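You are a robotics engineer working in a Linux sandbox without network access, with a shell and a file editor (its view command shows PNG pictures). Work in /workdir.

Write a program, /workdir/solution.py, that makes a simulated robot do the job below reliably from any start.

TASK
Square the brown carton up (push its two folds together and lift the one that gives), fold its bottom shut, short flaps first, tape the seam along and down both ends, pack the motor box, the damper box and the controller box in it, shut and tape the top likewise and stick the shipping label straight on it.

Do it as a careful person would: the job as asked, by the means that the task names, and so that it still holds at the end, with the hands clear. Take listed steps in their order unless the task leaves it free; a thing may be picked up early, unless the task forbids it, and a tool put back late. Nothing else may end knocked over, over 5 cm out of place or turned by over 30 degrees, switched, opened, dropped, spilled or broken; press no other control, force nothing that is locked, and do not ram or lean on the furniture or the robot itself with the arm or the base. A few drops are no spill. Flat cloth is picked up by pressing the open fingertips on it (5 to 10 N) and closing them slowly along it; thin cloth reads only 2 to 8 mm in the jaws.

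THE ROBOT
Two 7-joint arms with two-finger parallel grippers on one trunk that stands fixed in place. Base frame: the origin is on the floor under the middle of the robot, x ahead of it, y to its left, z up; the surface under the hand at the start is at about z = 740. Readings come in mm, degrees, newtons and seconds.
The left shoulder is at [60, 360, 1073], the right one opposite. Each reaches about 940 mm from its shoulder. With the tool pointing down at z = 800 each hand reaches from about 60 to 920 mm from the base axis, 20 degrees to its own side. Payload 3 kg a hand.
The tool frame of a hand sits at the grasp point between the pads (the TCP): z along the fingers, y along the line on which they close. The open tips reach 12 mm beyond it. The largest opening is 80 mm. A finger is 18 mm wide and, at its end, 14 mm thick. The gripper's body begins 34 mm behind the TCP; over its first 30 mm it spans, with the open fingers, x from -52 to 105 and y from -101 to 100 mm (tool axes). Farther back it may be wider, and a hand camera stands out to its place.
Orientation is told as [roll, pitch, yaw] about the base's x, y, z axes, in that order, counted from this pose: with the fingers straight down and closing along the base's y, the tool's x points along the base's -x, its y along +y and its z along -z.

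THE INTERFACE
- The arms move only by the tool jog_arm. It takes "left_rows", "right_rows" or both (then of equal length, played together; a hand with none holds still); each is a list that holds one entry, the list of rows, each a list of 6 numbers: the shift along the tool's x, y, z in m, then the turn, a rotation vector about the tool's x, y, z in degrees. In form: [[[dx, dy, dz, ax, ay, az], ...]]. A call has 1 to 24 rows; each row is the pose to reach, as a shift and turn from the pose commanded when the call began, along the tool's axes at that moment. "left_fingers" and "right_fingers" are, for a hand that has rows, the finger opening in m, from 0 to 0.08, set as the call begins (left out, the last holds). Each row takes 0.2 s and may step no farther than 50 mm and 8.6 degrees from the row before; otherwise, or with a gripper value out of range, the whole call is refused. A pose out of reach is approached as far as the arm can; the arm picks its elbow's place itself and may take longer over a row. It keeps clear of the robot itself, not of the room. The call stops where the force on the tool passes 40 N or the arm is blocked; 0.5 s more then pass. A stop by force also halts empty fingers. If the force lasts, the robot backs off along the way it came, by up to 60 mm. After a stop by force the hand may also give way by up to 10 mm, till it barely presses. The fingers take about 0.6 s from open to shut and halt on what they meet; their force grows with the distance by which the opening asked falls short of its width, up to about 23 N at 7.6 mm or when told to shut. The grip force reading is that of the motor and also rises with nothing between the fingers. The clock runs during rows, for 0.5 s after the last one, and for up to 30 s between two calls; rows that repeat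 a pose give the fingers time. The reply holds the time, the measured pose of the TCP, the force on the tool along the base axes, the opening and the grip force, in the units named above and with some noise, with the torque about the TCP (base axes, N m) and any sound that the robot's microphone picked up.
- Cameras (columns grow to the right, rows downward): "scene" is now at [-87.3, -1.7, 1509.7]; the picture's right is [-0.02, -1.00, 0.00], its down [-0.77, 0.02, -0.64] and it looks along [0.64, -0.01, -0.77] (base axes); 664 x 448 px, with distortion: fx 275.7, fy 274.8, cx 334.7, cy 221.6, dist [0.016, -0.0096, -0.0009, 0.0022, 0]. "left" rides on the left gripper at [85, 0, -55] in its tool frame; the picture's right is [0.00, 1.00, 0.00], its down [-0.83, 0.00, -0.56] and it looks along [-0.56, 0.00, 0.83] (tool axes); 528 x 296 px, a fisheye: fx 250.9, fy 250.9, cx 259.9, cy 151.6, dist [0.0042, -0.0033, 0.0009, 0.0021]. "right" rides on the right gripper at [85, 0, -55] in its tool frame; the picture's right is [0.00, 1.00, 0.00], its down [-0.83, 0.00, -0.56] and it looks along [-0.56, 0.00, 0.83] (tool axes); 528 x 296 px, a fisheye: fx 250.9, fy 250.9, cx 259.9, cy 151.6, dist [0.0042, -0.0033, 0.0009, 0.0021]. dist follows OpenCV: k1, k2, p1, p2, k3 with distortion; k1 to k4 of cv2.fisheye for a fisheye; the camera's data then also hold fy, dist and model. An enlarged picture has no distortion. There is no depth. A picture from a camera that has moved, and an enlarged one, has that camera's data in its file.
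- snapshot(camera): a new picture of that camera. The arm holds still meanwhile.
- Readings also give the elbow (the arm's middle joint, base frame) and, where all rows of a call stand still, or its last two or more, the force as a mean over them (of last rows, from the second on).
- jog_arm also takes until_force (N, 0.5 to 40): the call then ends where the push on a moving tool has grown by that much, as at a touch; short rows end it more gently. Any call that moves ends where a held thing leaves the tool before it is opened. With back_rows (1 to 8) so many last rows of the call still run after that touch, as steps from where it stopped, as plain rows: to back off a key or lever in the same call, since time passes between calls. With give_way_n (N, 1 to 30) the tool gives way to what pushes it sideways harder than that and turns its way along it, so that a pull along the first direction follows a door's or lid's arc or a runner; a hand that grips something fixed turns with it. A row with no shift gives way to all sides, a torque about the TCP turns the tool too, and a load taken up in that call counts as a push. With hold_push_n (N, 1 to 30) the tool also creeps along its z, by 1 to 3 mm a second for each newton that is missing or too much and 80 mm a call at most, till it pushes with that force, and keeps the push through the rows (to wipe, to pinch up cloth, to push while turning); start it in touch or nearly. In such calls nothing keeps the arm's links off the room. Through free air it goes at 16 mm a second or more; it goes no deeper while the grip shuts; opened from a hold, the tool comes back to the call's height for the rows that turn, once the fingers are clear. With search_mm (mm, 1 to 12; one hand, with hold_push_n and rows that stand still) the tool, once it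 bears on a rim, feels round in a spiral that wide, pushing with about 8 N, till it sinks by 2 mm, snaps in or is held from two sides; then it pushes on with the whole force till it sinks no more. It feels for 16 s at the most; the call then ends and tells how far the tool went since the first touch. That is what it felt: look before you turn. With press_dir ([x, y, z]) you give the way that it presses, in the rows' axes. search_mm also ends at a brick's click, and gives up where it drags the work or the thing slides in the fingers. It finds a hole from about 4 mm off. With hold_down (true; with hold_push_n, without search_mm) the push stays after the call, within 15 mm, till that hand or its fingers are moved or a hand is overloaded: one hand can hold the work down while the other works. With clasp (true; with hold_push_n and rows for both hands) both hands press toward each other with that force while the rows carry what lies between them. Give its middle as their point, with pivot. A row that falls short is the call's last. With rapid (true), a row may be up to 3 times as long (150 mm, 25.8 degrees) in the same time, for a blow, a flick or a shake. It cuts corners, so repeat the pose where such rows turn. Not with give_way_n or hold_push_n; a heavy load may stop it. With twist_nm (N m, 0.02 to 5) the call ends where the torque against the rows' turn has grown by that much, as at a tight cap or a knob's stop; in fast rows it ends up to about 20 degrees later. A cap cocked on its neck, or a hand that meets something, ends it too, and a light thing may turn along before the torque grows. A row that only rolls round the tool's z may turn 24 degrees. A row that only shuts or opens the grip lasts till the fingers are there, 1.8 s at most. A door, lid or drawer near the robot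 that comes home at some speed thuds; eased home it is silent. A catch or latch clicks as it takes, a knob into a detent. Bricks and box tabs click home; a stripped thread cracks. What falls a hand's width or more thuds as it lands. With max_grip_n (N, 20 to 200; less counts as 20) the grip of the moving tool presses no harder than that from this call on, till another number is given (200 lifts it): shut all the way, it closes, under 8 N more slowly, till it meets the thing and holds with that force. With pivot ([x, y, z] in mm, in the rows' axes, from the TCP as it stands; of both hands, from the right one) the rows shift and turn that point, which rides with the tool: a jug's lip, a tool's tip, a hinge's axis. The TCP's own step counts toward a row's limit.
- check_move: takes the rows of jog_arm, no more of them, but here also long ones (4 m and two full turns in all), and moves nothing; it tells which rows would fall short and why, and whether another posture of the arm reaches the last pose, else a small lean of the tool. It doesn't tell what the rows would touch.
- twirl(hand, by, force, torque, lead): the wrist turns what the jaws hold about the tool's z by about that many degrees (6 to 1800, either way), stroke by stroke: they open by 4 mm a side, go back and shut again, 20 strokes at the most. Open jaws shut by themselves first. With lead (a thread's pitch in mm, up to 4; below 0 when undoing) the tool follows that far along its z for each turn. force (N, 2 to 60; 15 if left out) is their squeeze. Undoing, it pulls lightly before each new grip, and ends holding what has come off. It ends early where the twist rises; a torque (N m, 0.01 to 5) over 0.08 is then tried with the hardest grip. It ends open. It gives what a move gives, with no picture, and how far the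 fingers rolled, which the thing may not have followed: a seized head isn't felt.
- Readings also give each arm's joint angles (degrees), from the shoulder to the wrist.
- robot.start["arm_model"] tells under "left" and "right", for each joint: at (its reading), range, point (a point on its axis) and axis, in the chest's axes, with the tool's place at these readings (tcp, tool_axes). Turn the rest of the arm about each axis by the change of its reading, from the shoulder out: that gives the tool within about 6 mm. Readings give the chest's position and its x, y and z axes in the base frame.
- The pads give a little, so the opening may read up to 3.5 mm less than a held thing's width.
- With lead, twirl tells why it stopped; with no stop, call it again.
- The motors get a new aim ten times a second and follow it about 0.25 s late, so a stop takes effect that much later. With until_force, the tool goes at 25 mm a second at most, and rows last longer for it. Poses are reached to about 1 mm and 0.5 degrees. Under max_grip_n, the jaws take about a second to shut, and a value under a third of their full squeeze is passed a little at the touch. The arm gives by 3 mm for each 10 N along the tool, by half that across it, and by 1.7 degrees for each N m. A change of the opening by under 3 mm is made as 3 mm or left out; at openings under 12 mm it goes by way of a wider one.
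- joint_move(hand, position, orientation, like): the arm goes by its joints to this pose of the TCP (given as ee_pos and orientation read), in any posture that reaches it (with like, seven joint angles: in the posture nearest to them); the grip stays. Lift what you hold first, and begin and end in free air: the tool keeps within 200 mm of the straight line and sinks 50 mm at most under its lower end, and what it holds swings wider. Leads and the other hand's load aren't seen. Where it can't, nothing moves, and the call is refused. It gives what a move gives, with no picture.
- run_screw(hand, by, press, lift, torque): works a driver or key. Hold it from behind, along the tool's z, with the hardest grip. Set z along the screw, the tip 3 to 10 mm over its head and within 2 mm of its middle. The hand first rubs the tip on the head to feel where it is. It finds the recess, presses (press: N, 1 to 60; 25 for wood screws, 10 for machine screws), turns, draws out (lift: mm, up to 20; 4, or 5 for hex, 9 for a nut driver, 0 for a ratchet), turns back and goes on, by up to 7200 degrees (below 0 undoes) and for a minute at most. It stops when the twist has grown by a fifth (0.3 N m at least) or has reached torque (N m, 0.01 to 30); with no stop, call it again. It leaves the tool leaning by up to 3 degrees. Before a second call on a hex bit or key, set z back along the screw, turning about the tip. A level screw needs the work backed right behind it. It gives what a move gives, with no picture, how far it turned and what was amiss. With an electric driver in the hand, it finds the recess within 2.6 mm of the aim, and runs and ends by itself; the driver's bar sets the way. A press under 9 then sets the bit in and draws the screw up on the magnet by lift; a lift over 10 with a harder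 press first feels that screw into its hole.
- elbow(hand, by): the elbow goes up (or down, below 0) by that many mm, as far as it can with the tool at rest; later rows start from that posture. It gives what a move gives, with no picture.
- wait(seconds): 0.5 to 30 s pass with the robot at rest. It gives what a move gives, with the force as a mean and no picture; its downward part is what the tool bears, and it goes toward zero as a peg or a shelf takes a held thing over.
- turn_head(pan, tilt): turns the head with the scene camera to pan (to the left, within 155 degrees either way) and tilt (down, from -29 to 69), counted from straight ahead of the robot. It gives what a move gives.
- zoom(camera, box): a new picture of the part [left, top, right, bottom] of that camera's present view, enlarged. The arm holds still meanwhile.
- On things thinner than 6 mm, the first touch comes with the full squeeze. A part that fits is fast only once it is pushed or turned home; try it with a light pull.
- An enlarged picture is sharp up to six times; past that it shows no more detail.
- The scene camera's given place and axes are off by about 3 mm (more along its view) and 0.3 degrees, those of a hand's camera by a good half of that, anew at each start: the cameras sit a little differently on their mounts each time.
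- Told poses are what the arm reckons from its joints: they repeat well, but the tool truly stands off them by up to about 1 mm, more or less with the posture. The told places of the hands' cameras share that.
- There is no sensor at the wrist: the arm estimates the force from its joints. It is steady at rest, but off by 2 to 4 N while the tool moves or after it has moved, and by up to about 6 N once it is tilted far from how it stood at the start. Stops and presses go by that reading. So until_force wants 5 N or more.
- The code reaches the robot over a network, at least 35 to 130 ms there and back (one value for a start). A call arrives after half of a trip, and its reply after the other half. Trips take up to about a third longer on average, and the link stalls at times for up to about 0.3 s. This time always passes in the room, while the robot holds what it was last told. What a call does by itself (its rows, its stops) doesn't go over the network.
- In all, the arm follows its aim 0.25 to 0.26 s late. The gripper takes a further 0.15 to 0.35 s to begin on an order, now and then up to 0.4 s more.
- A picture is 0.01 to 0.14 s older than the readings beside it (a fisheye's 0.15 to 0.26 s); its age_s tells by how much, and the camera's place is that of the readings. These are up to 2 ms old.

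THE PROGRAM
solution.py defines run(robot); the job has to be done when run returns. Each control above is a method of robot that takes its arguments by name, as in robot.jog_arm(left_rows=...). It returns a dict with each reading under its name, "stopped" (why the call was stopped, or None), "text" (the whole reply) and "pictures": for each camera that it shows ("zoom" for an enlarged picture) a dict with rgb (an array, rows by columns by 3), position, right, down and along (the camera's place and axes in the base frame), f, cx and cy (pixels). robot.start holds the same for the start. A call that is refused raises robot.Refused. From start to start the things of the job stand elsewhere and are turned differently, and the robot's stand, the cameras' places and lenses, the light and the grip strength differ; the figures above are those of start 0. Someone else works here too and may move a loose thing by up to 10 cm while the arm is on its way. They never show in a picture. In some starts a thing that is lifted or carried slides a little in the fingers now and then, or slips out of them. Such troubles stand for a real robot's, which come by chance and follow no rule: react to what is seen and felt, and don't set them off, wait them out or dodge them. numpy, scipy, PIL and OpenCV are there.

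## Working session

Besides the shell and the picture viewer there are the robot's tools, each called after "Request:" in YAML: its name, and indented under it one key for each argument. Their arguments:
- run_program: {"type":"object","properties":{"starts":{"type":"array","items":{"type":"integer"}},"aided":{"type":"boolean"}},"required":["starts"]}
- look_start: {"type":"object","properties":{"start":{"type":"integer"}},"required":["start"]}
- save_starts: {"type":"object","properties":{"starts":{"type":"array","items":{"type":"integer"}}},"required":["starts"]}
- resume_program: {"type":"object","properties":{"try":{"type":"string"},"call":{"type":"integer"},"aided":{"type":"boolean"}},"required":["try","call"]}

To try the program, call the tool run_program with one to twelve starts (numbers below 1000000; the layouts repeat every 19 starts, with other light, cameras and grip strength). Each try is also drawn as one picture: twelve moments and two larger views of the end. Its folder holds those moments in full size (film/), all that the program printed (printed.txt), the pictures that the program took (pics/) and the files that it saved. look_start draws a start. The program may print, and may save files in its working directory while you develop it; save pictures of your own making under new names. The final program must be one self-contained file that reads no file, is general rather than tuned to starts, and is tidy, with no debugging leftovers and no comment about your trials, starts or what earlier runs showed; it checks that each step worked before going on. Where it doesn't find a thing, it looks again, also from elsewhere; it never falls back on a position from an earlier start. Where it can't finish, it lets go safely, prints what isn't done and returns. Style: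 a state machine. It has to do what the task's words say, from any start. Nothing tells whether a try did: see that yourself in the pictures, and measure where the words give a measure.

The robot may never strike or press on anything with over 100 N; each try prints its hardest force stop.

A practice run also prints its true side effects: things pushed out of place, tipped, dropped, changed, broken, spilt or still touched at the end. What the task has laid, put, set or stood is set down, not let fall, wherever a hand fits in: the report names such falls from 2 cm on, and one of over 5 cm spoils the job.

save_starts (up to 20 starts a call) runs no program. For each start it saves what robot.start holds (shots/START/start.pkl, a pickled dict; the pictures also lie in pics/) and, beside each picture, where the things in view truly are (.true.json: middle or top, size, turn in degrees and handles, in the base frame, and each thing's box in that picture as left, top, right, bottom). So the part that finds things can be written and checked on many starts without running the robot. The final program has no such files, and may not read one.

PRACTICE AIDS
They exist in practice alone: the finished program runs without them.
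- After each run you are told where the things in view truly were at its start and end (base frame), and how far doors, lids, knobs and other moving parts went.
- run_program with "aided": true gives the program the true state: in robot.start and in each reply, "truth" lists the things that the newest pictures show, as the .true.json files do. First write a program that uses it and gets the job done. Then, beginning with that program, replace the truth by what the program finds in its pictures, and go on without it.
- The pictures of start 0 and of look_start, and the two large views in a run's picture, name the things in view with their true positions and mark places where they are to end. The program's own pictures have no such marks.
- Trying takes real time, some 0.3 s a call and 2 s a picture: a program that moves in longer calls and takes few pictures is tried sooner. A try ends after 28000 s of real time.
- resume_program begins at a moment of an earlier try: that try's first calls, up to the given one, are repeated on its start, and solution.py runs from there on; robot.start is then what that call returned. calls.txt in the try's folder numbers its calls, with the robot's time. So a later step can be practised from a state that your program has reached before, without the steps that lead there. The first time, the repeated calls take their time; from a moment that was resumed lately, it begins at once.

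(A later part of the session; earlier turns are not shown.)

```bash
cd /workdir && wc -l src/*.py && cat src/a_geometry.py src/c_things.py src/d_poses.py
```

```text
   94 src/a_geometry.py
   62 src/b_kinematics.py
  211 src/c_things.py
  200 src/d_poses.py
  118 src/e_arms.py
  186 src/f_plans.py
  308 src/g_eyes.py
  720 src/h_job.py
 1899 total
"""Square up, shut, tape, pack and label a carton with two arms.

Lengths are in mm and angles in degrees, in the base frame. A pose is a pair (position, rotation
matrix) of a hand's tool frame.
"""
import re
from collections import Counter
from dataclasses import dataclass, field, replace
from itertools import product

import cv2
import numpy as np
from scipy.ndimage import binary_fill_holes
from scipy.spatial.transform import Rotation

X, Y, Z = np.eye(3)
HANDS = ("left", "right")
SIDE = {"left": 1, "right": -1}
OTHER = {"left": "right", "right": "left"}
TABLE = 740.0


class Trouble(Exception):
    """A step did not go as it should."""


# ---------------------------------------------------------------- geometry

def sin(angle):
    return np.sin(np.radians(angle))


def cos(angle):
    return np.cos(np.radians(angle))


def wrap(angle, period=360):
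    return (angle + period / 2) % period - period / 2


def unit(vector):
    return np.asarray(vector, float) / np.linalg.norm(vector)


def heading(angle):
    return np.array([cos(angle), sin(angle), 0.0])


def bearing(vector):
    return np.degrees(np.arctan2(vector[1], vector[0]))


def turn(axis, angle):
    return Rotation.from_rotvec(unit(axis) * angle, degrees=True).as_matrix()


def frame(fingers, camera):
    """Tool axes with the fingers along one direction and the camera towards the other."""
    z = unit(fingers)
    x = unit(camera - z * (camera @ z))
    return np.column_stack([x, np.cross(z, x), z])


def pitched(side, lean=0):
    """Fingers down, camera towards `side`, the hand leaning that way."""
    return frame(-Z * cos(lean) - side * sin(lean), side * cos(lean) - Z * sin(lean))


def rolled(side, lean=0):
    """Fingers down, jaws along `side`, the hand leaning that way, camera to the right of it."""
    return frame(-Z * cos(lean) - side * sin(lean), np.cross(side, Z))


def placed(point, axes, spot):
    """The pose that puts a spot of the tool on a point."""
    return point - axes @ np.asarray(spot, float), axes


def touching(point, axes, normal):
    """The pose in which the rounded fingertips touch a surface at a point between them."""
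    return placed(point + normal * (4 + 5 * abs(normal @ axes[:, 0])), axes, (0, 0, 8))


def shifted(pose, shift):
    return pose[0] + shift, pose[1]


def between(a, b, share):
    rotation = Rotation.from_matrix(a[1].T @ b[1]).as_rotvec()
    return a[0] + (b[0] - a[0]) * share, a[1] @ Rotation.from_rotvec(rotation * share).as_matrix()


def grid(xs, ys, zs):
    return np.array(list(product(xs, ys, zs)), float)


# ---------------------------------------------------------------- things

@dataclass(frozen=True)
class Thing:
    """Something on the table. Its own axes are e, along its yaw, and n, to the left of that."""
    x: float
    y: float
    yaw: float

    @property
    def e(self):
        return heading(self.yaw)

    @property
    def n(self):
        return heading(self.yaw + 90)

    def at(self, along=0, across=0, up=0):
        return np.array([self.x, self.y, TABLE + up]) + along * self.e + across * self.n

    def spread(self, points):
        """Points given in the thing's own axes, in the base frame."""
        return self.at() + points @ np.array([self.e, self.n, Z])

    def part(self, along, across, *size):
        return Block(*self.at(along, across)[:2], self.yaw, *size)

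    def moved(self, shift):
        return replace(self, x=self.x + shift[0], y=self.y + shift[1])

    def offset(self, other):
        return np.hypot(self.x - other.x, self.y - other.y)

    def toward(self, other, share):
        return replace(self, x=self.x + (other.x - self.x) * share, y=self.y + (other.y - self.y) * share,
                       yaw=self.yaw + (other.yaw - self.yaw) * share)


@dataclass(frozen=True)
class Block(Thing):
    length: float
    width: float
    height: float
    base: float = 0

    def solids(self):
        return [self.spread(grid((-self.length / 2, self.length / 2), (-self.width / 2, self.width / 2),
                                 (self.base, self.base + self.height)))]

    def blocks(self):
        return [self]

    def quarter_turns(self):
        """The same block, told with its axes in each of the four directions."""
        sizes = [(self.length, self.width), (self.width, self.length)] * 2
        return [replace(self, yaw=wrap(self.yaw + 90 * turns), length=length, width=width)
                for turns, (length, width) in enumerate(sizes)]

    def points(self):
        """Points all over its footprint, on the table and at the height to which it is lifted."""
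        shares = np.linspace(-0.5, 0.5, 5)
        return self.spread(grid(shares * self.length, shares * self.width, (0, 75)))

    def distance(self, points):
        """How near some points come. Heights are known well, so a gap in height counts double."""
        local = (points - self.at()) @ np.array([self.e, self.n, Z]).T
        outside = (np.abs(local) - (self.length / 2, self.width / 2, self.base + self.height)) * (1, 1, 2)
        if self.base:
            outside[:, 2] = np.maximum(outside[:, 2], self.base - local[:, 2])
        return (np.linalg.norm(np.maximum(outside, 0), axis=1) + np.minimum(outside.max(1), 0)).min()


@dataclass(frozen=True)
class Gun(Thing):
    """The tape gun on its side; e runs from the handle to the roller."""

    def solids(self):
        """Its red parts: the handle and the hub of the roll."""
        hub = [36 * X + 10 * Y + 55 * Z + 38 * heading(angle) for angle in range(0, 360, 20)]
        return [self.spread(grid((-152, -26), (-29, -7), (12, 46))), self.spread(np.array(hub))]

    def blocks(self):
        return [self.part(-89, -18, 126, 24, 48), self.part(36, 10, 106, 106, 58),
                self.part(110, -30, 90, 66, 58)]


@dataclass(frozen=True)
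class Label(Thing):
    """The shipping label on its feeder; e points to the end that stands free."""
    up: float = 75

    def solids(self):
        return [self.spread(grid((-57, 57), (-38, 38), (self.up,)))]

    def blocks(self):
        return [self.part(-26, 0, 118, 120, 75), self.part(0, 0, 114, 76, 16, 60)]


LYING, BOTTOM_UP, ON_END, UPRIGHT = "lying", "bottom up", "on end", "upright"
LONG, SHORT, CARD, FLAP = 220.0, 150.5, 3.5, 75.0
LONG_HINGE, SHORT_HINGE = 51.3, 47.5


@dataclass(frozen=True)
class Carton(Thing):
    """The carton. Lying, x and y are the middle of the wall it lies on; else those of its outline.

    shear is the angle between its walls; the flap angles are those of the upper flaps, left,
    right, near and far, counted inward from straight up.
    """
    stance: str
    shear: float = 90
    left: float = 0
    right: float = 0
    near: float = 0
    far: float = 0
    sealed: bool = False

    @property
    def rim(self):
        """Height of the upper long flaps' hinges."""
        return 2 * LONG_HINGE + (FLAP if self.stance == BOTTOM_UP else 1)

    @property
    def outline(self):
        """Length along e and height of the carton with one end shut and the other open."""
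        size = LONG + 2 * CARD, 2 * LONG_HINGE + 1 + FLAP
        return size[::-1] if self.stance == ON_END else size

    def solids(self):
        """The corners of its walls and flaps."""
        slant = heading(self.shear) * SHORT / 2
        lower = 90 if self.stance == UPRIGHT else 0
        panels = []
        for middle, along, size, hinge, upper in (
                (slant, -X, LONG, LONG_HINGE, self.left), (-slant, X, LONG, LONG_HINGE, self.right),
                (-X * LONG / 2, -unit(slant), SHORT, SHORT_HINGE, self.near),
                (X * LONG / 2, unit(slant), SHORT, SHORT_HINGE, self.far)):
            out = np.cross(along, Z)
            middle = middle + out * CARD / 2
            panels.append(middle + grid((-.5, .5), (-.5, .5), (-1, 1)) @ [along * size, out * CARD, Z * hinge])
            for end, angle in ((Z, upper), (-Z, lower)):
                axes = [along * (size - 3), (out * cos(angle) + end * sin(angle)) * CARD,
                        (end * cos(angle) - out * sin(angle)) * FLAP]
                panels.append(middle + end * hinge + grid((-.5, .5), (-.5, .5), (0, 1)) @ axes)
        panels = np.array(panels)
        if self.stance == LYING:
            panels = (panels + slant + CARD * Y) @ [X, Z, -Y]
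        elif self.stance == ON_END:
            panels = panels @ [-Z, Y, X] + (FLAP / 2 - 0.5, 0, LONG / 2 + CARD)
        else:
            panels = panels + Z * (self.rim - LONG_HINGE)
        return list(self.spread(panels))

    def points(self):
        """Points all over its walls and flaps."""
        weights = np.array([np.kron(np.kron([a, 1 - a], [.5, .5]), [b, 1 - b])
                            for a in np.linspace(0, 1, 7) for b in (0, .5, 1)])
        return np.vstack(weights @ np.array(self.solids()))

    def blocks(self):
        corners = (np.vstack(self.solids()) - self.at()) @ np.array([self.e, self.n, Z]).T
        low, high = corners.min(0), corners.max(0)
        return [self.part(*(low + high)[:2] / 2, *(high - low)[:2], high[2])]


BOX_SIZES = {"motor box": (56, 56, 50), "damper box": (70, 45, 35), "controller box": (90, 52, 30)}

# What stands round the free part of the table, from its front left corner: the next work place,
# the outgoing parcel and two spare rolls of tape.
NEIGHBOURS = [(300, 210, 600, 400, 45), (560, -135, 170, 170, 70), (510, -885, 108, 108, 48), (600, -785, 108, 108, 48)]


@dataclass(frozen=True)
class Bench:
    """The free part of the table: its front and left edges, and the foot of the leaflet at its back."""
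    front: float
    left: float
    leaflet: Block

    def holds(self, box):
        x, y, _ = box.points().T
        return x.min() > self.front + 10 and y.min() > self.left - 895 and y.max() < self.left

    def blocks(self):
        slope = [self.leaflet.part(100 + 0.64 * (height - 54), 0, 200, self.leaflet.width, height)
                 for height in range(54, 271, 54)]
        columns = [Block(*SHOULDER[hand][:2], 0, 230, 230, 600) for hand in HANDS]
        neighbours = [Block(self.front + ahead, self.left + across, 0, *size) for ahead, across, *size in NEIGHBOURS]
        return slope + columns + neighbours


HAND_BODY = np.vstack([
    grid((-20, 20), np.linspace(-101, 101, 9), (-34,)),
    grid((-30, 30), np.linspace(-98, 98, 9), (-70, -100)),
    grid((-52,), (-13, 13), (-45, -85)),
    [(x, y, z) for y in (-14, 14) for x, z in ((50, -58), (75, -58), (95, -45), (110, -65), (88, -80))],
    [(52 * cos(a), 52 * sin(a), z) for a in range(0, 360, 45) for z in (-110, -160, -210, -260)]])


def hand_points(pose, opening=80):
    half = opening / 2
    fingers = np.vstack([grid((-9, 9), (-half - 14, -half, half, half + 14), (12, 0)),
                         grid((-10, 10), (-half - 24, half + 24), (-20,))])
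    return pose[0] + np.vstack([HAND_BODY, fingers]) @ pose[1].T


def clearance(points, things):
    return min((block.distance(points) for thing in things for block in thing.blocks()), default=999)


# ---------------------------------------------------------------- where the hands go

def pressing_pose(carton, spot, camera, up=0):
    """Shut fingertips on the flat carton, to slide it."""
    return placed(carton.at(*spot, 10.5 + spot[0] / 60 + up), pitched(heading(carton.yaw + camera)), (0, 0, 12))


RAKE = 20


def raking_pose(box, lean, aside, gap=0, back=0):
    """Fingertips behind a box, to push it along its e; the hand leans over it."""
    point = box.at(-box.length / 2 - gap, aside, box.height)
    return placed(point, pitched(-box.e, -lean), (-9, 0, back - 6 + lean / 9))


def backing_pose(carton, shear, back=0, up=0):
    """The left fingertips behind the lying carton's left fold, leaning away as the wall comes up."""
    lean = np.interp(shear, (32, 60), (0, 22))
    point = carton.at(-LONG / 2 - 1 - back, 0, 2 + up + 18 * sin(lean))
    return placed(point, pitched(-carton.e, lean), (-9, 0, 12))


def raising_pose(carton, shear, push=0, up=0):
    """One right finger behind the right fold and, once that is up, the other on the upper wall."""
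    depth = np.interp(shear, (2, 15, 30, 60, 78, 100, 135), (-3.7, -3, 1, 7.5, 12.5, 13.5, 15))
    along = LONG / 2 + SHORT * cos(shear) + CARD * sin(shear) + depth * max(-0.18, -cos(shear) / sin(shear))
    height = CARD + SHORT * sin(shear) - CARD * cos(shear) - depth
    return placed(carton.at(along - push, 0, height + up), rolled(carton.e, 10), (0, -40, 12))


def lifting_pose(carton, back=0):
    """The left jaws round the upper flap on the near side of the lying carton."""
    point = carton.at(SHORT * cos(carton.shear), -107, 1.5 * CARD + SHORT * sin(carton.shear))
    return placed(point, frame(heading(carton.yaw + 75), -carton.e), (0, 0, back))


def tipping_way(carton, shift, swing, site):
    """The left hand's way with the lying carton: up, tipped while it shifts and swings, and down on a site."""
    point, axes = lifting_pose(carton)
    middle = carton.at(SHORT / 2 * cos(carton.shear), 0, CARD + SHORT / 2 * sin(carton.shear))
    start, end = Thing(*middle[:2], carton.yaw), Thing(*(middle[:2] + shift), carton.yaw + swing)
    keys = ([(start, 110, 0)] + [(start.toward(end, pitch / 65), 168, pitch) for pitch in (15, 40, 65)]
            + [(end, 145, 90), (site, 140, 90), (site, LONG_HINGE + FLAP, 90)])
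    return [placed(place.at(up=height), turn(place.e, -pitch) @ turn(Z, place.yaw - carton.yaw) @ axes,
                   axes.T @ (middle - point)) for place, height, pitch in keys]


def pinching_pose(carton, back=0):
    """The left jaws round the left long flap, from above."""
    flap = Z * cos(carton.left) - carton.n * sin(carton.left)
    axes = frame(carton.e * sin(15) - flap * cos(15), -carton.e)
    return placed(carton.at(-10, 77, carton.rim) + 56 * flap, axes, (0, 0, back))


def short_flap_pose(carton, hand, angle, radius, lean=15, gap=0):
    """A hand's inner finger on the outside of its short flap."""
    out = -SIDE[hand] * carton.e
    point = (carton.at(up=carton.rim - 4) + out * LONG / 2 + radius * (Z * cos(angle) - out * sin(angle))
             + (7.75 + gap) * (out * cos(angle) + Z * sin(angle)))
    return placed(point, rolled(out, lean), (0, 47, 6))


def long_flap_pose(carton, hand, angle, radius=None):
    """A hand's fingertips on the outside of its long flap."""
    out = SIDE[hand] * carton.n
    radius = radius or np.interp(angle, (35, 50, 70, 86), (58, 52, 42, 38))
    normal = out * cos(angle) + Z * sin(angle)
    point = carton.at(up=carton.rim) + 77 * out + radius * (Z * cos(angle) - out * sin(angle))
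    return touching(point + normal * CARD / 2, pitched(out, np.interp(angle, (-60, 0), (50, 35))), normal)


def spreading_pose(carton, hand, angle, radius, gap=0):
    """A hand's fingertips on the inside of its long flap, which stands out by `angle`."""
    out = SIDE[hand] * carton.n
    normal = Z * sin(angle) - out * cos(angle)
    point = carton.at(up=carton.rim) + 75 * out + radius * (Z * cos(angle) + out * sin(angle))
    return touching(point + gap * normal, pitched(out, 22), normal)


def seam_holding_pose(carton, up):
    """The left fingertips on both long flaps near the close end of the seam."""
    axes = pitched(heading(carton.yaw + 140), 35)
    return placed(carton.at(-65, 0, carton.rim + up), axes, (7.3, 0, 11.3))


def side_holding_pose(carton, up, out=0):
    """The left fingertips on the carton's left edge, clear of the tape."""
    return placed(carton.at(30, 64 + out, carton.rim + up), pitched(carton.n, 35), (7.3, 0, 11.3))


ROLLER = np.array([-179.5, -32, 0])


def gun_grip(gun, along=-38):
    """The jaws on the handle, close to the roll: held farther back, the gun would tip. At -26 a finger meets the roll."""
    return gun.at(along, -18, 29), pitched(-gun.e)


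def taping_pose(carton, along, up, tilt=0, longer=0):
    """The right hand with the gun's roller at a place in the plane of the seam."""
    axes = frame(carton.n, Z * cos(tilt) - carton.e * sin(tilt))
    return placed(carton.at(along, 0, carton.rim + up), axes, ROLLER - longer * X)


def clasping_pose(carton, hand, roll, lift, gap):
    """A hand's fingertips on its side wall, the carton rolled away from the robot by `roll`."""
    length, height = carton.outline
    along, up = (-3, 25) if carton.stance == ON_END else (-30, 40)
    out, rolling = SIDE[hand] * carton.n, turn(carton.n, roll)
    middle = carton.at(up=(height * cos(roll) + length * sin(roll)) / 2 + lift)
    point = middle + rolling @ (along * carton.e + up * Z) + out * (SHORT / 2 + CARD + gap)
    camera = rolling @ -carton.e
    return touching(point, turn(np.cross(out, camera), roll / 8) @ frame(-out, camera), out)


def box_grips(box, lean=0, along=0, dip=10):
    """The ways to take a box across its width, camera up; each with the box as seen that way."""
    return [(box_grip(turned, lean, along, dip), turned) for turned in box.quarter_turns() if turned.width == box.width]


def box_grip(box, lean=0, along=0, dip=10):
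    return box.at(along, 0, box.base + box.height - dip), pitched(box.e, -lean)


@dataclass(frozen=True)
class Berth:
    """Where a box goes in the carton, and the hold on it that keeps the hand off the walls."""
    across: float
    base: float
    sidestep: float
    hold: tuple


BERTHS = {"motor box": Berth(42, 5, 0, (30, -8, 7)),
          "damper box": Berth(-24, 7, -8, (18, 25, 4)),
          "controller box": Berth(25, 55, 0, (20, -5, 7))}


def packed_box(carton, name):
    berth = BERTHS[name]
    return Block(*carton.at(0, berth.across)[:2], carton.yaw + 90, *BOX_SIZES[name], berth.base)


def packing_way(name, box, carton):
    """The right hand's way with a box: up, and round to over the carton."""
    hold = BERTHS[name].hold
    grip, goal = box_grip(box, *hold), box_grip(packed_box(carton, name), *hold)
    height = carton.at(up=carton.rim + FLAP + 16 + box.height)[2]
    lifted = shifted(grip, Z * (height - grip[0][2]))
    return [lifted] + swinging("right", lifted, (np.array([carton.x, carton.y, height]), goal[1]), grip)


def stuck_label(carton):
    return Label(*carton.at(0, 35)[:2], carton.yaw, carton.rim + 1.7)


@dataclass(frozen=True)
class Pinch:
    """How the right hand takes the label: its pitch, its camera's side and its slew in the label's plane."""
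    pitch: float
    side: int
    slew: float


def peeling_pose(label, pinch, out, up):
    """The jaws above and below the label's free end."""
    axes = frame(-label.e * cos(pinch.pitch) - Z * sin(pinch.pitch), pinch.side * label.n)
    return label.at(out, 0, label.up + up), axes @ turn(Y, -pinch.side * pinch.slew)


def laying_pose(label, pinch, out, up):
    """The jaws that hold the label by one end, `out` from where its other end is to lie."""
    return peeling_pose(label, replace(pinch, pitch=55), out - 57, up)


def dabbing_pose(label, along, across, up):
    """The left fingertips on the label, leaning away from the right hand."""
    return touching(label.at(along, across, label.up + up), pitched(heading(label.yaw + 135), 37), Z)


def viewing_pose(point, distance, azimuth):
    """A hand with its camera looking down at a point from one side."""
    side = heading(azimuth)
    return placed(point + distance * (side * cos(57) + Z * sin(57)), pitched(side, 8), (85, 0, -55))


def swinging(hand, start, end, taken):
    """Poses from one to the other, turning the way round that the wrist can since it took up a pose."""
    def wrist_yaw(pose):
        joints, marks = postures(hand, pose)
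        return bearing(pose[0] - SHOULDER[hand]) + SIDE[hand] * (joints[marks.argmax(), 6] if len(marks) else 0)

    rough = wrist_yaw(end) - wrist_yaw(taken)
    angle = rough + wrap(bearing(end[1][:, 0]) - bearing(start[1][:, 0]) - rough)
    unturned = end[0], turn(Z, -angle) @ end[1]
    steps = [(between(start, unturned, share), share) for share in (0.25, 0.5, 0.75, 1)]
    return [(point, turn(Z, angle * share) @ axes) for (point, axes), share in steps]
```

```bash
cd /workdir && cat src/b_kinematics.py src/e_arms.py
```

```text
# ---------------------------------------------------------------- kinematics

SHOULDER = {"left": np.array([60.0, 360, 1073]), "right": np.array([60.0, -360, 1073])}
GOOD_RANGE = np.array([[-120, 120], [-99, 99], [-140, 140], [25, 174], [-164, 164], [-10, 179],
                       [-209, 119]])
UPPER_ARM, FOREARM, WRIST = np.array([[82.5, 0, 316], [-82.5, 0, 384], [-88, 0, 207]])
WRIST_RADIUS = 52


def about(axis, angles):
    return Rotation.from_rotvec(np.outer(angles, axis)).as_matrix()


def postures(hand, pose):
    """Joint angles that reach a pose, with a mark each: far from the limits, elbow up."""
    mirror = np.diag([1, -SIDE[hand], 1])
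    q7 = np.radians(np.arange(-208, 119, 2.0))
    flange = mirror @ pose[1] @ mirror @ about(Z, -q7)
    span = mirror @ (SHOULDER[hand] - pose[0]) + flange @ WRIST
    upper, fore = np.linalg.norm(UPPER_ARM), np.linalg.norm(FOREARM)
    bend = ((span ** 2).sum(1) - upper ** 2 - fore ** 2) / (2 * upper * fore)
    q4 = np.arccos(np.clip(bend, -1, 1)) + np.arccos(316 / upper) + np.arccos(384 / fore)
    in_forearm = -about(Y, -q4) @ UPPER_ARM - FOREARM
    in_flange = np.einsum("nji,nj->ni", flange, span)
    rise = in_forearm[:, 2] / np.hypot(in_flange[:, 0], in_flange[:, 2])
    reached = (np.abs(bend) < 1) & (np.abs(rise) < 1)
    joints, marks = [], []
    for branch in (1, -1):
        q6 = np.arctan2(-in_flange[:, 0], in_flange[:, 2]) + branch * np.arccos(np.clip(rise, -1, 1))
        tipped = np.einsum("nij,nj->ni", about(Y, q6), in_flange)
        q5 = np.arctan2(in_forearm[:, 1], in_forearm[:, 0]) - np.arctan2(tipped[:, 1], tipped[:, 0])
        arm = flange @ about(Y, -q6) @ about(Z, -q5) @ about(Y, -q4)
        line = span / np.linalg.norm(span, axis=1, keepdims=True)
        elbow = arm @ UPPER_ARM
        swivel = np.degrees(np.arctan2((elbow * np.cross(Z, line)).sum(1),
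                                       elbow[:, 2] - (elbow * line).sum(1) * line[:, 2]))
        for sign in (1, -1):
            q = np.degrees(np.column_stack([
                np.arctan2(sign * arm[:, 1, 2], sign * arm[:, 0, 2]),
                sign * np.arccos(np.clip(arm[:, 2, 2], -1, 1)),
                np.arctan2(sign * arm[:, 2, 1], -sign * arm[:, 2, 0]), q4, q5, q6, q7]))
            q[:, 4:6] = wrap(q[:, 4:6])
            margin = np.minimum(q - GOOD_RANGE[:, 0], GOOD_RANGE[:, 1] - q).min(1)
            mark = np.minimum(margin, 45) - 0.006 * (swivel - 10) ** 2 - 0.03 * np.abs(q[:, 2])
            joints.append(q[reached])
            marks.append(mark[reached])
    return np.vstack(joints), np.concatenate(marks)


def best_posture(hand, pose):
    joints, marks = postures(hand, pose)
    if not len(marks):
        raise Trouble(f"the {hand} arm cannot reach there")
    return joints[marks.argmax()]


def wrist_points(hand, pose, joints):
    """The axis of the wrist's housing, which stands out on the arm's inner side."""
    flange = pose[1] @ turn(Z, SIDE[hand] * joints[6])
    return pose[0] - (WRIST + SIDE[hand] * grid((0,), (0, 45, 90), (0,))) @ flange.T


# ---------------------------------------------------------------- moving

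GIVE = 0.3
WARY = {"until_force": 14}
FINGERS_DOWN = np.diag([-1.0, 1, -1])
REST = {"left": (np.array([390.0, 600, 1120]), pitched(heading(150))),
        "right": (np.array([430.0, -500, 1120]), pitched(heading(-135)))}


class Slip(Trouble):
    """What a hand held has left it."""


class Arms:
    """Both arms, moved by poses in the base frame."""

    def __init__(self, robot):
        self.robot = robot
        self.reading = robot.start
        self.aim = {hand: self.pose(hand) for hand in HANDS}
        self.heard = Counter()

    def pose(self, hand):
        axes = Rotation.from_euler("xyz", self.reading[f"{hand}_orientation"], degrees=True).as_matrix()
        return np.array(self.reading[f"{hand}_ee_pos"], float), axes @ FINGERS_DOWN

    def force(self, hand):
        return np.array(self.reading[f"{hand}_wrist_force"], float)

    def width(self, hand):
        return self.reading[f"{hand}_grip_width"]

    def settle(self, reply, aims):
        """Take in a move's reply; raise if the move did not get through."""
        self.reading = reply
        self.aim.update(aims)
        for sounds in re.findall("heard: (.*)", reply["text"]):
            self.heard.update(re.findall(r"\w+", sounds))
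        astray = "out of reach" in reply["text"] and any(
            np.linalg.norm(self.pose(hand)[0] - aim[0]) > 8 for hand, aim in aims.items())
        if reply["stopped"] or astray:
            self.aim.update({hand: self.pose(hand) for hand in aims})
            reason = reply["stopped"] or "a pose was out of reach"
            raise Slip(reason) if "left the tool" in reason else Trouble(reason)

    def glide(self, step=40, swing=7, grip=None, mode=(), **ways):
        """Take one hand, or both in step, through poses: at most `step` and `swing` a row."""
        paths = {hand: [self.aim[hand]] for hand in ways}
        for goals in zip(*ways.values()):
            legs = [(hand, paths[hand][-1], goal) for hand, goal in zip(ways, goals)]
            rows = int(np.ceil(max(max(1, np.linalg.norm(b[0] - a[0]) / step,
                                       np.degrees(Rotation.from_matrix(a[1].T @ b[1]).magnitude()) / swing)
                                   for _, a, b in legs)))
            for hand, a, b in legs:
                paths[hand] += [between(a, b, (row + 1) / rows) for row in range(rows)]
        for first in range(1, len(paths[next(iter(ways))]), 24):
            call, aims = dict(mode), {}
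            for hand, path in paths.items():
                (origin, axes), poses = self.aim[hand], path[first:first + 24]
                call[f"{hand}_rows"] = [[
                    (axes.T @ (point - origin) / 1000).tolist()
                    + Rotation.from_matrix(axes.T @ turned).as_rotvec(degrees=True).tolist()
                    for point, turned in poses]]
                if grip is not None and first == 1:
                    call[f"{hand}_fingers"] = float(grip) / 1000
                aims[hand] = poses[-1]
            self.settle(self.robot.jog_arm(**call), aims)

    def move(self, hand, *poses, **how):
        self.glide(**{hand: poses}, **how)

    def press(self, hand, force, *poses, **how):
        """Go through poses, creeping along the fingers so as to press with a force."""
        self.move(hand, *poses, mode={"hold_push_n": force}, **how)
        point, axes = self.aim[hand]
        creep = (self.pose(hand)[0] - point - GIVE * self.force(hand)) @ axes[:, 2]
        self.aim[hand] = point + creep * axes[:, 2], axes

    def bear_down(self, hand, force):
        """Let a level hand rise or sink till it bears down with a force; tell how far it rose."""
        point, axes = self.aim[hand]
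        self.move(hand, *[self.aim[hand]] * 8, mode={"hold_push_n": force, "press_dir": (axes.T @ -Z).tolist()})
        rise = (self.pose(hand)[0] - point - GIVE / 2 * self.force(hand))[2]
        self.aim[hand] = point + rise * Z, axes
        return rise

    def move_both(self, pose_of, thing, *keys, **how):
        """Both hands through the poses that pose_of(thing, hand, *key) gives."""
        self.glide(**{hand: [pose_of(thing, hand, *key) for key in keys] for hand in HANDS}, **how)

    def shift(self, hand, *shifts, **how):
        self.move(hand, *[shifted(self.aim[hand], shift) for shift in shifts], **how)

    def grip(self, hand, opening):
        self.move(hand, *[self.aim[hand]] * 3, grip=opening)
        return self.width(hand)

    def travel(self, hand, poses, then=None):
        """Go through free air to the first of some poses that has a way, in the posture for the pose to come."""
        for pose in poses:
            angles = Rotation.from_matrix(pose[1] @ FINGERS_DOWN).as_euler("xyz", degrees=True)
            try:
                reply = self.robot.joint_move(hand=hand, position=pose[0].tolist(), orientation=angles.tolist(),
                                              like=best_posture(hand, then or pose).tolist())
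            except self.robot.Refused:
                continue
            return self.settle(reply, {hand: pose})
        raise Trouble(f"the {hand} arm finds no way there")

    def raise_elbow(self, hand):
        self.settle(self.robot.elbow(hand=hand, by=150), {})

    def rest(self, *hands):
        for hand in hands:
            if np.linalg.norm(self.aim[hand][0] - REST[hand][0]) > 1:
                self.travel(hand, [REST[hand]])
```

```bash
cd /workdir && cat src/f_plans.py
```

```text
# ---------------------------------------------------------------- choosing places

@dataclass
class Plan:
    """The telling poses of a piece of work, and the shapes that the carton takes in it."""
    moves: list
    shapes: list = field(default_factory=list)
    opening: float = 80
    margin: float = 25

    def points(self):
        return np.vstack([hand_points(pose, self.opening) for _, pose in self.moves]
                         + [shape.points() for shape in self.shapes])

    def rating(self, things, to_beat=-np.inf):
        """Above 0 the work can be done; at 40 the joints are at ease and the margin is kept."""
        rating = 40 * min(1, clearance(self.points(), things) / self.margin)
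        for hand, pose in self.moves:
            if rating <= to_beat:
                break
            joints, marks = postures(hand, pose)
            if not len(marks):
                return -100
            wrist_room = clearance(wrist_points(hand, pose, joints[marks.argmax()]), things) - WRIST_RADIUS
            rating = min(rating, marks.max(), wrist_room)
        return rating


def choose(options, plan_of, things, cost=lambda option: 0):
    """The option whose rating less its cost is highest, and that rating."""
    best, best_rating, best_score = None, -np.inf, -np.inf
    for option in sorted(options, key=cost):
        if 40 - cost(option) <= best_score:
            break
        rating = plan_of(option).rating(things, best_score + cost(option))
        if rating - cost(option) > best_score:
            best, best_rating, best_score = option, rating, rating - cost(option)
    return best, best_rating


def squaring_plan(carton):
    square = replace(carton, shear=85)
    moves = ([("right", raising_pose(carton, shear, push)) for shear, push in ((2, -14), (45, 0), (135, 0))]
             + [("left", backing_pose(carton, shear, 10)) for shear in (2, 90)]
             + [("left", lifting_pose(square, back)) for back in (0, 50)])
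    return Plan(moves, [replace(carton, shear=shear) for shear in (2, 90, 115, 138)])


def folding_plan(site):
    cartons = replace(site, stance=BOTTOM_UP), replace(site, stance=UPRIGHT)
    moves = [(hand, short_flap_pose(carton, hand, *key))
             for carton in cartons for hand in HANDS for key in ((0, 100, 15, 20), (100, 52, 25))]
    return Plan(moves + [("left", pinching_pose(carton, 50)) for carton in cartons], list(cartons))


def rolled_site(site, stance):
    return replace(site, stance=stance, yaw=min(site.yaw, 8))


def packing_carton(site):
    return replace(rolled_site(site, UPRIGHT), left=-40, right=-40)


def working_plan(site):
    """Taping, turning over and packing, which all happen at one place."""
    first, second = replace(site, stance=BOTTOM_UP), replace(site, stance=UPRIGHT)
    on_end, opened = rolled_site(site, ON_END), replace(rolled_site(site, UPRIGHT), left=-80, right=-80)
    moves = []
    for carton in (second, first):
        moves += [("right", taping_pose(carton, *key)) for key in
                  ((-160, -40, 45), (-120, 8, 50), (150, 35), (135, -50))]
        moves += [("left", pose) for pose in
                  (seam_holding_pose(carton, 0), side_holding_pose(carton, 0), pinching_pose(carton, 50))]
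    for hand in HANDS:
        moves += [(hand, clasping_pose(carton, hand, roll, *key)) for key in ((0, 10), (20, 50))
                  for carton, roll in ((first, 0), (rolled_site(site, BOTTOM_UP), 90), (on_end, 0), (on_end, 90))]
        moves += [(hand, long_flap_pose(first, hand, 86)), (hand, long_flap_pose(opened, hand, -62)),
                  (hand, spreading_pose(opened, hand, 80, 55))]
    moves += [("left", pinching_pose(replace(first, yaw=-45), 50))]
    return Plan(moves, [opened, on_end] + [replace(first, yaw=yaw) for yaw in (site.yaw, -10, -35, -60)])


def choose_sites(carton, bench, things):
    """Where to square the carton, where to tape it, and how to turn it for its short flaps."""
    options = [Carton(x, y, yaw, BOTTOM_UP) for x in np.arange(bench.front + 145, 680, 20)
               for y in range(-280, -60, 20) for yaw in (5, 10, 15, 20, 25)]
    taping, taping_rating = choose(options, working_plan, things, lambda site: 0.02 * (site.y + 280))
    folding, folding_rating = choose([replace(taping, yaw=yaw) for yaw in (-35, -45, -55, -65, -75)],
                                     folding_plan, things, lambda site: -0.1 * site.yaw)
    options = [replace(carton, x=x, y=y, yaw=yaw) for x in np.arange(bench.front + 100, 680, 20)
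               for y in range(-320, 20, 20) for yaw in (-105, -95, -85, -75)]
    squaring, squaring_rating = choose(
        options + [carton], squaring_plan, things,
        lambda site: 0.02 * (site.y + 320) + 0.02 * site.offset(carton) + 0.2 * abs(site.yaw - carton.yaw)
        + 8 * (site is not carton))
    if min(taping_rating, folding_rating, squaring_rating) < -5:
        raise Trouble("there is no room to work on the table")
    return squaring, folding, taping


def choose_pressing(hand, way, things, spots):
    """Where on the flat carton a hand best presses to slide it, and how it is turned; and a rating."""
    def plan(option):
        return Plan([(hand, pressing_pose(carton, *option)) for carton in way], opening=0, margin=20)

    return choose(list(product(spots, range(0, 360, 30))), plan, things, lambda option: 5 * spots.index(option[0]))


def choose_tipping(carton, site, things):
    def plan(option):
        return Plan([("left", pose) for pose in tipping_way(carton, *option, site)[1:5]], opening=0, margin=40)

    options = product(product((0, -40, -80), (0, 30, 60)), (0, 20, 40))
    option, _ = choose(options, plan, things, lambda option: 0.1 * np.hypot(*option[0]) + 0.1 * option[1])
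    return tipping_way(carton, *option, site)


def taking_plan(hand, pose, box):
    return Plan([(hand, shifted(pose, lift * Z)) for lift in (0, 45, 90)], opening=jaw_opening(box), margin=12)


def carrying_way(hand, box, spot, things):
    """A hand's way with a box from over one place to over another, high enough for what lies between."""
    grip = box_grip(box)
    for lift in (70, 110, 200, 280):
        start, end = shifted(grip, lift * Z), shifted(box_grip(spot), lift * Z)
        way = [start] + swinging(hand, start, end, grip)
        hands = [hand_points(between(a, b, share)) for a, b in zip(way, way[1:]) for share in (0, 0.5)]
        boxes = [box.toward(spot, share).points() + lift * Z for share in np.linspace(0, 1, 13)]
        if clearance(np.vstack(hands + boxes), things) > 10:
            break
    return way


def bump(pose, opening, things):
    """A post at the place where a hand that was stopped most likely met something."""
    x, y, z = min(hand_points(pose, opening), key=lambda point: clearance(point[None], things))
    return Block(x, y, 0, 10, 10, z - TABLE + 10)


def jaw_opening(box):
    return min(80, box.width + 22)


def packing_grip(name, box, carton, things):
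    """The right hand's best hold on a box that is to be packed: the box turned to suit, and a rating."""
    def plan(grip):
        pose, turned = grip
        poses = [pose, shifted(pose, 95 * Z)] + packing_way(name, turned, carton)[:4]
        return Plan([("right", pose) for pose in poses], opening=jaw_opening(box), margin=12)

    (_, turned), rating = choose(box_grips(box, *BERTHS[name].hold), plan, things + [carton])
    return turned, rating


def choose_raking(box, bench, things):
    """The shortest push after which the jaws get at a box: the hand, its hold, the box before and after."""
    def jaw_room(goal):
        grips = [pose for pose, _ in box_grips(replace(box, x=goal.x, y=goal.y))]
        return max(clearance(hand_points(pose, jaw_opening(box)), things) for pose in grips)

    pushes = [(start, start.moved(way * start.e)) for way in range(30, 160, 15) for start in box.quarter_turns()]
    pushes = [(start, goal) for start, goal in pushes if bench.holds(goal)
              and all(clearance(start.toward(goal, share).points(), things) > 8 * share for share in (0.3, 0.6, 1))]
    for start, goal in sorted(pushes, key=lambda push: -min(12, jaw_room(push[1]))):
        def plan(option):
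            hand, hold = option
            poses = raking_pose(start, *hold, 4, 60), raking_pose(start, *hold, 4), raking_pose(goal, *hold)
            return Plan([(hand, pose) for pose in poses], opening=RAKE, margin=10)

        options = product(HANDS, product((0, 15, 30, 42), (0, 18, -18)))
        option, rating = choose(options, plan, things, lambda option: 0.1 * option[1][0] + 0.4 * abs(option[1][1]))
        if rating > 12:
            return *option, start, goal
    raise Trouble("a box is hemmed in")


def choose_pinch(label, things):
    def plan(pinch):
        keys = (48, 4), (90, 20), (48, 150)
        return Plan([("right", peeling_pose(label, pinch, *key)) for key in keys], opening=30, margin=15)

    options = [Pinch(pitch, *way) for pitch in (45, 52, 60) for way in ((1, 0), (-1, 0), (-1, 30))]
    return choose(options, plan, things, lambda pinch: 0.8 * (pinch.pitch - 45) + 0.5 * pinch.slew)[0]
```

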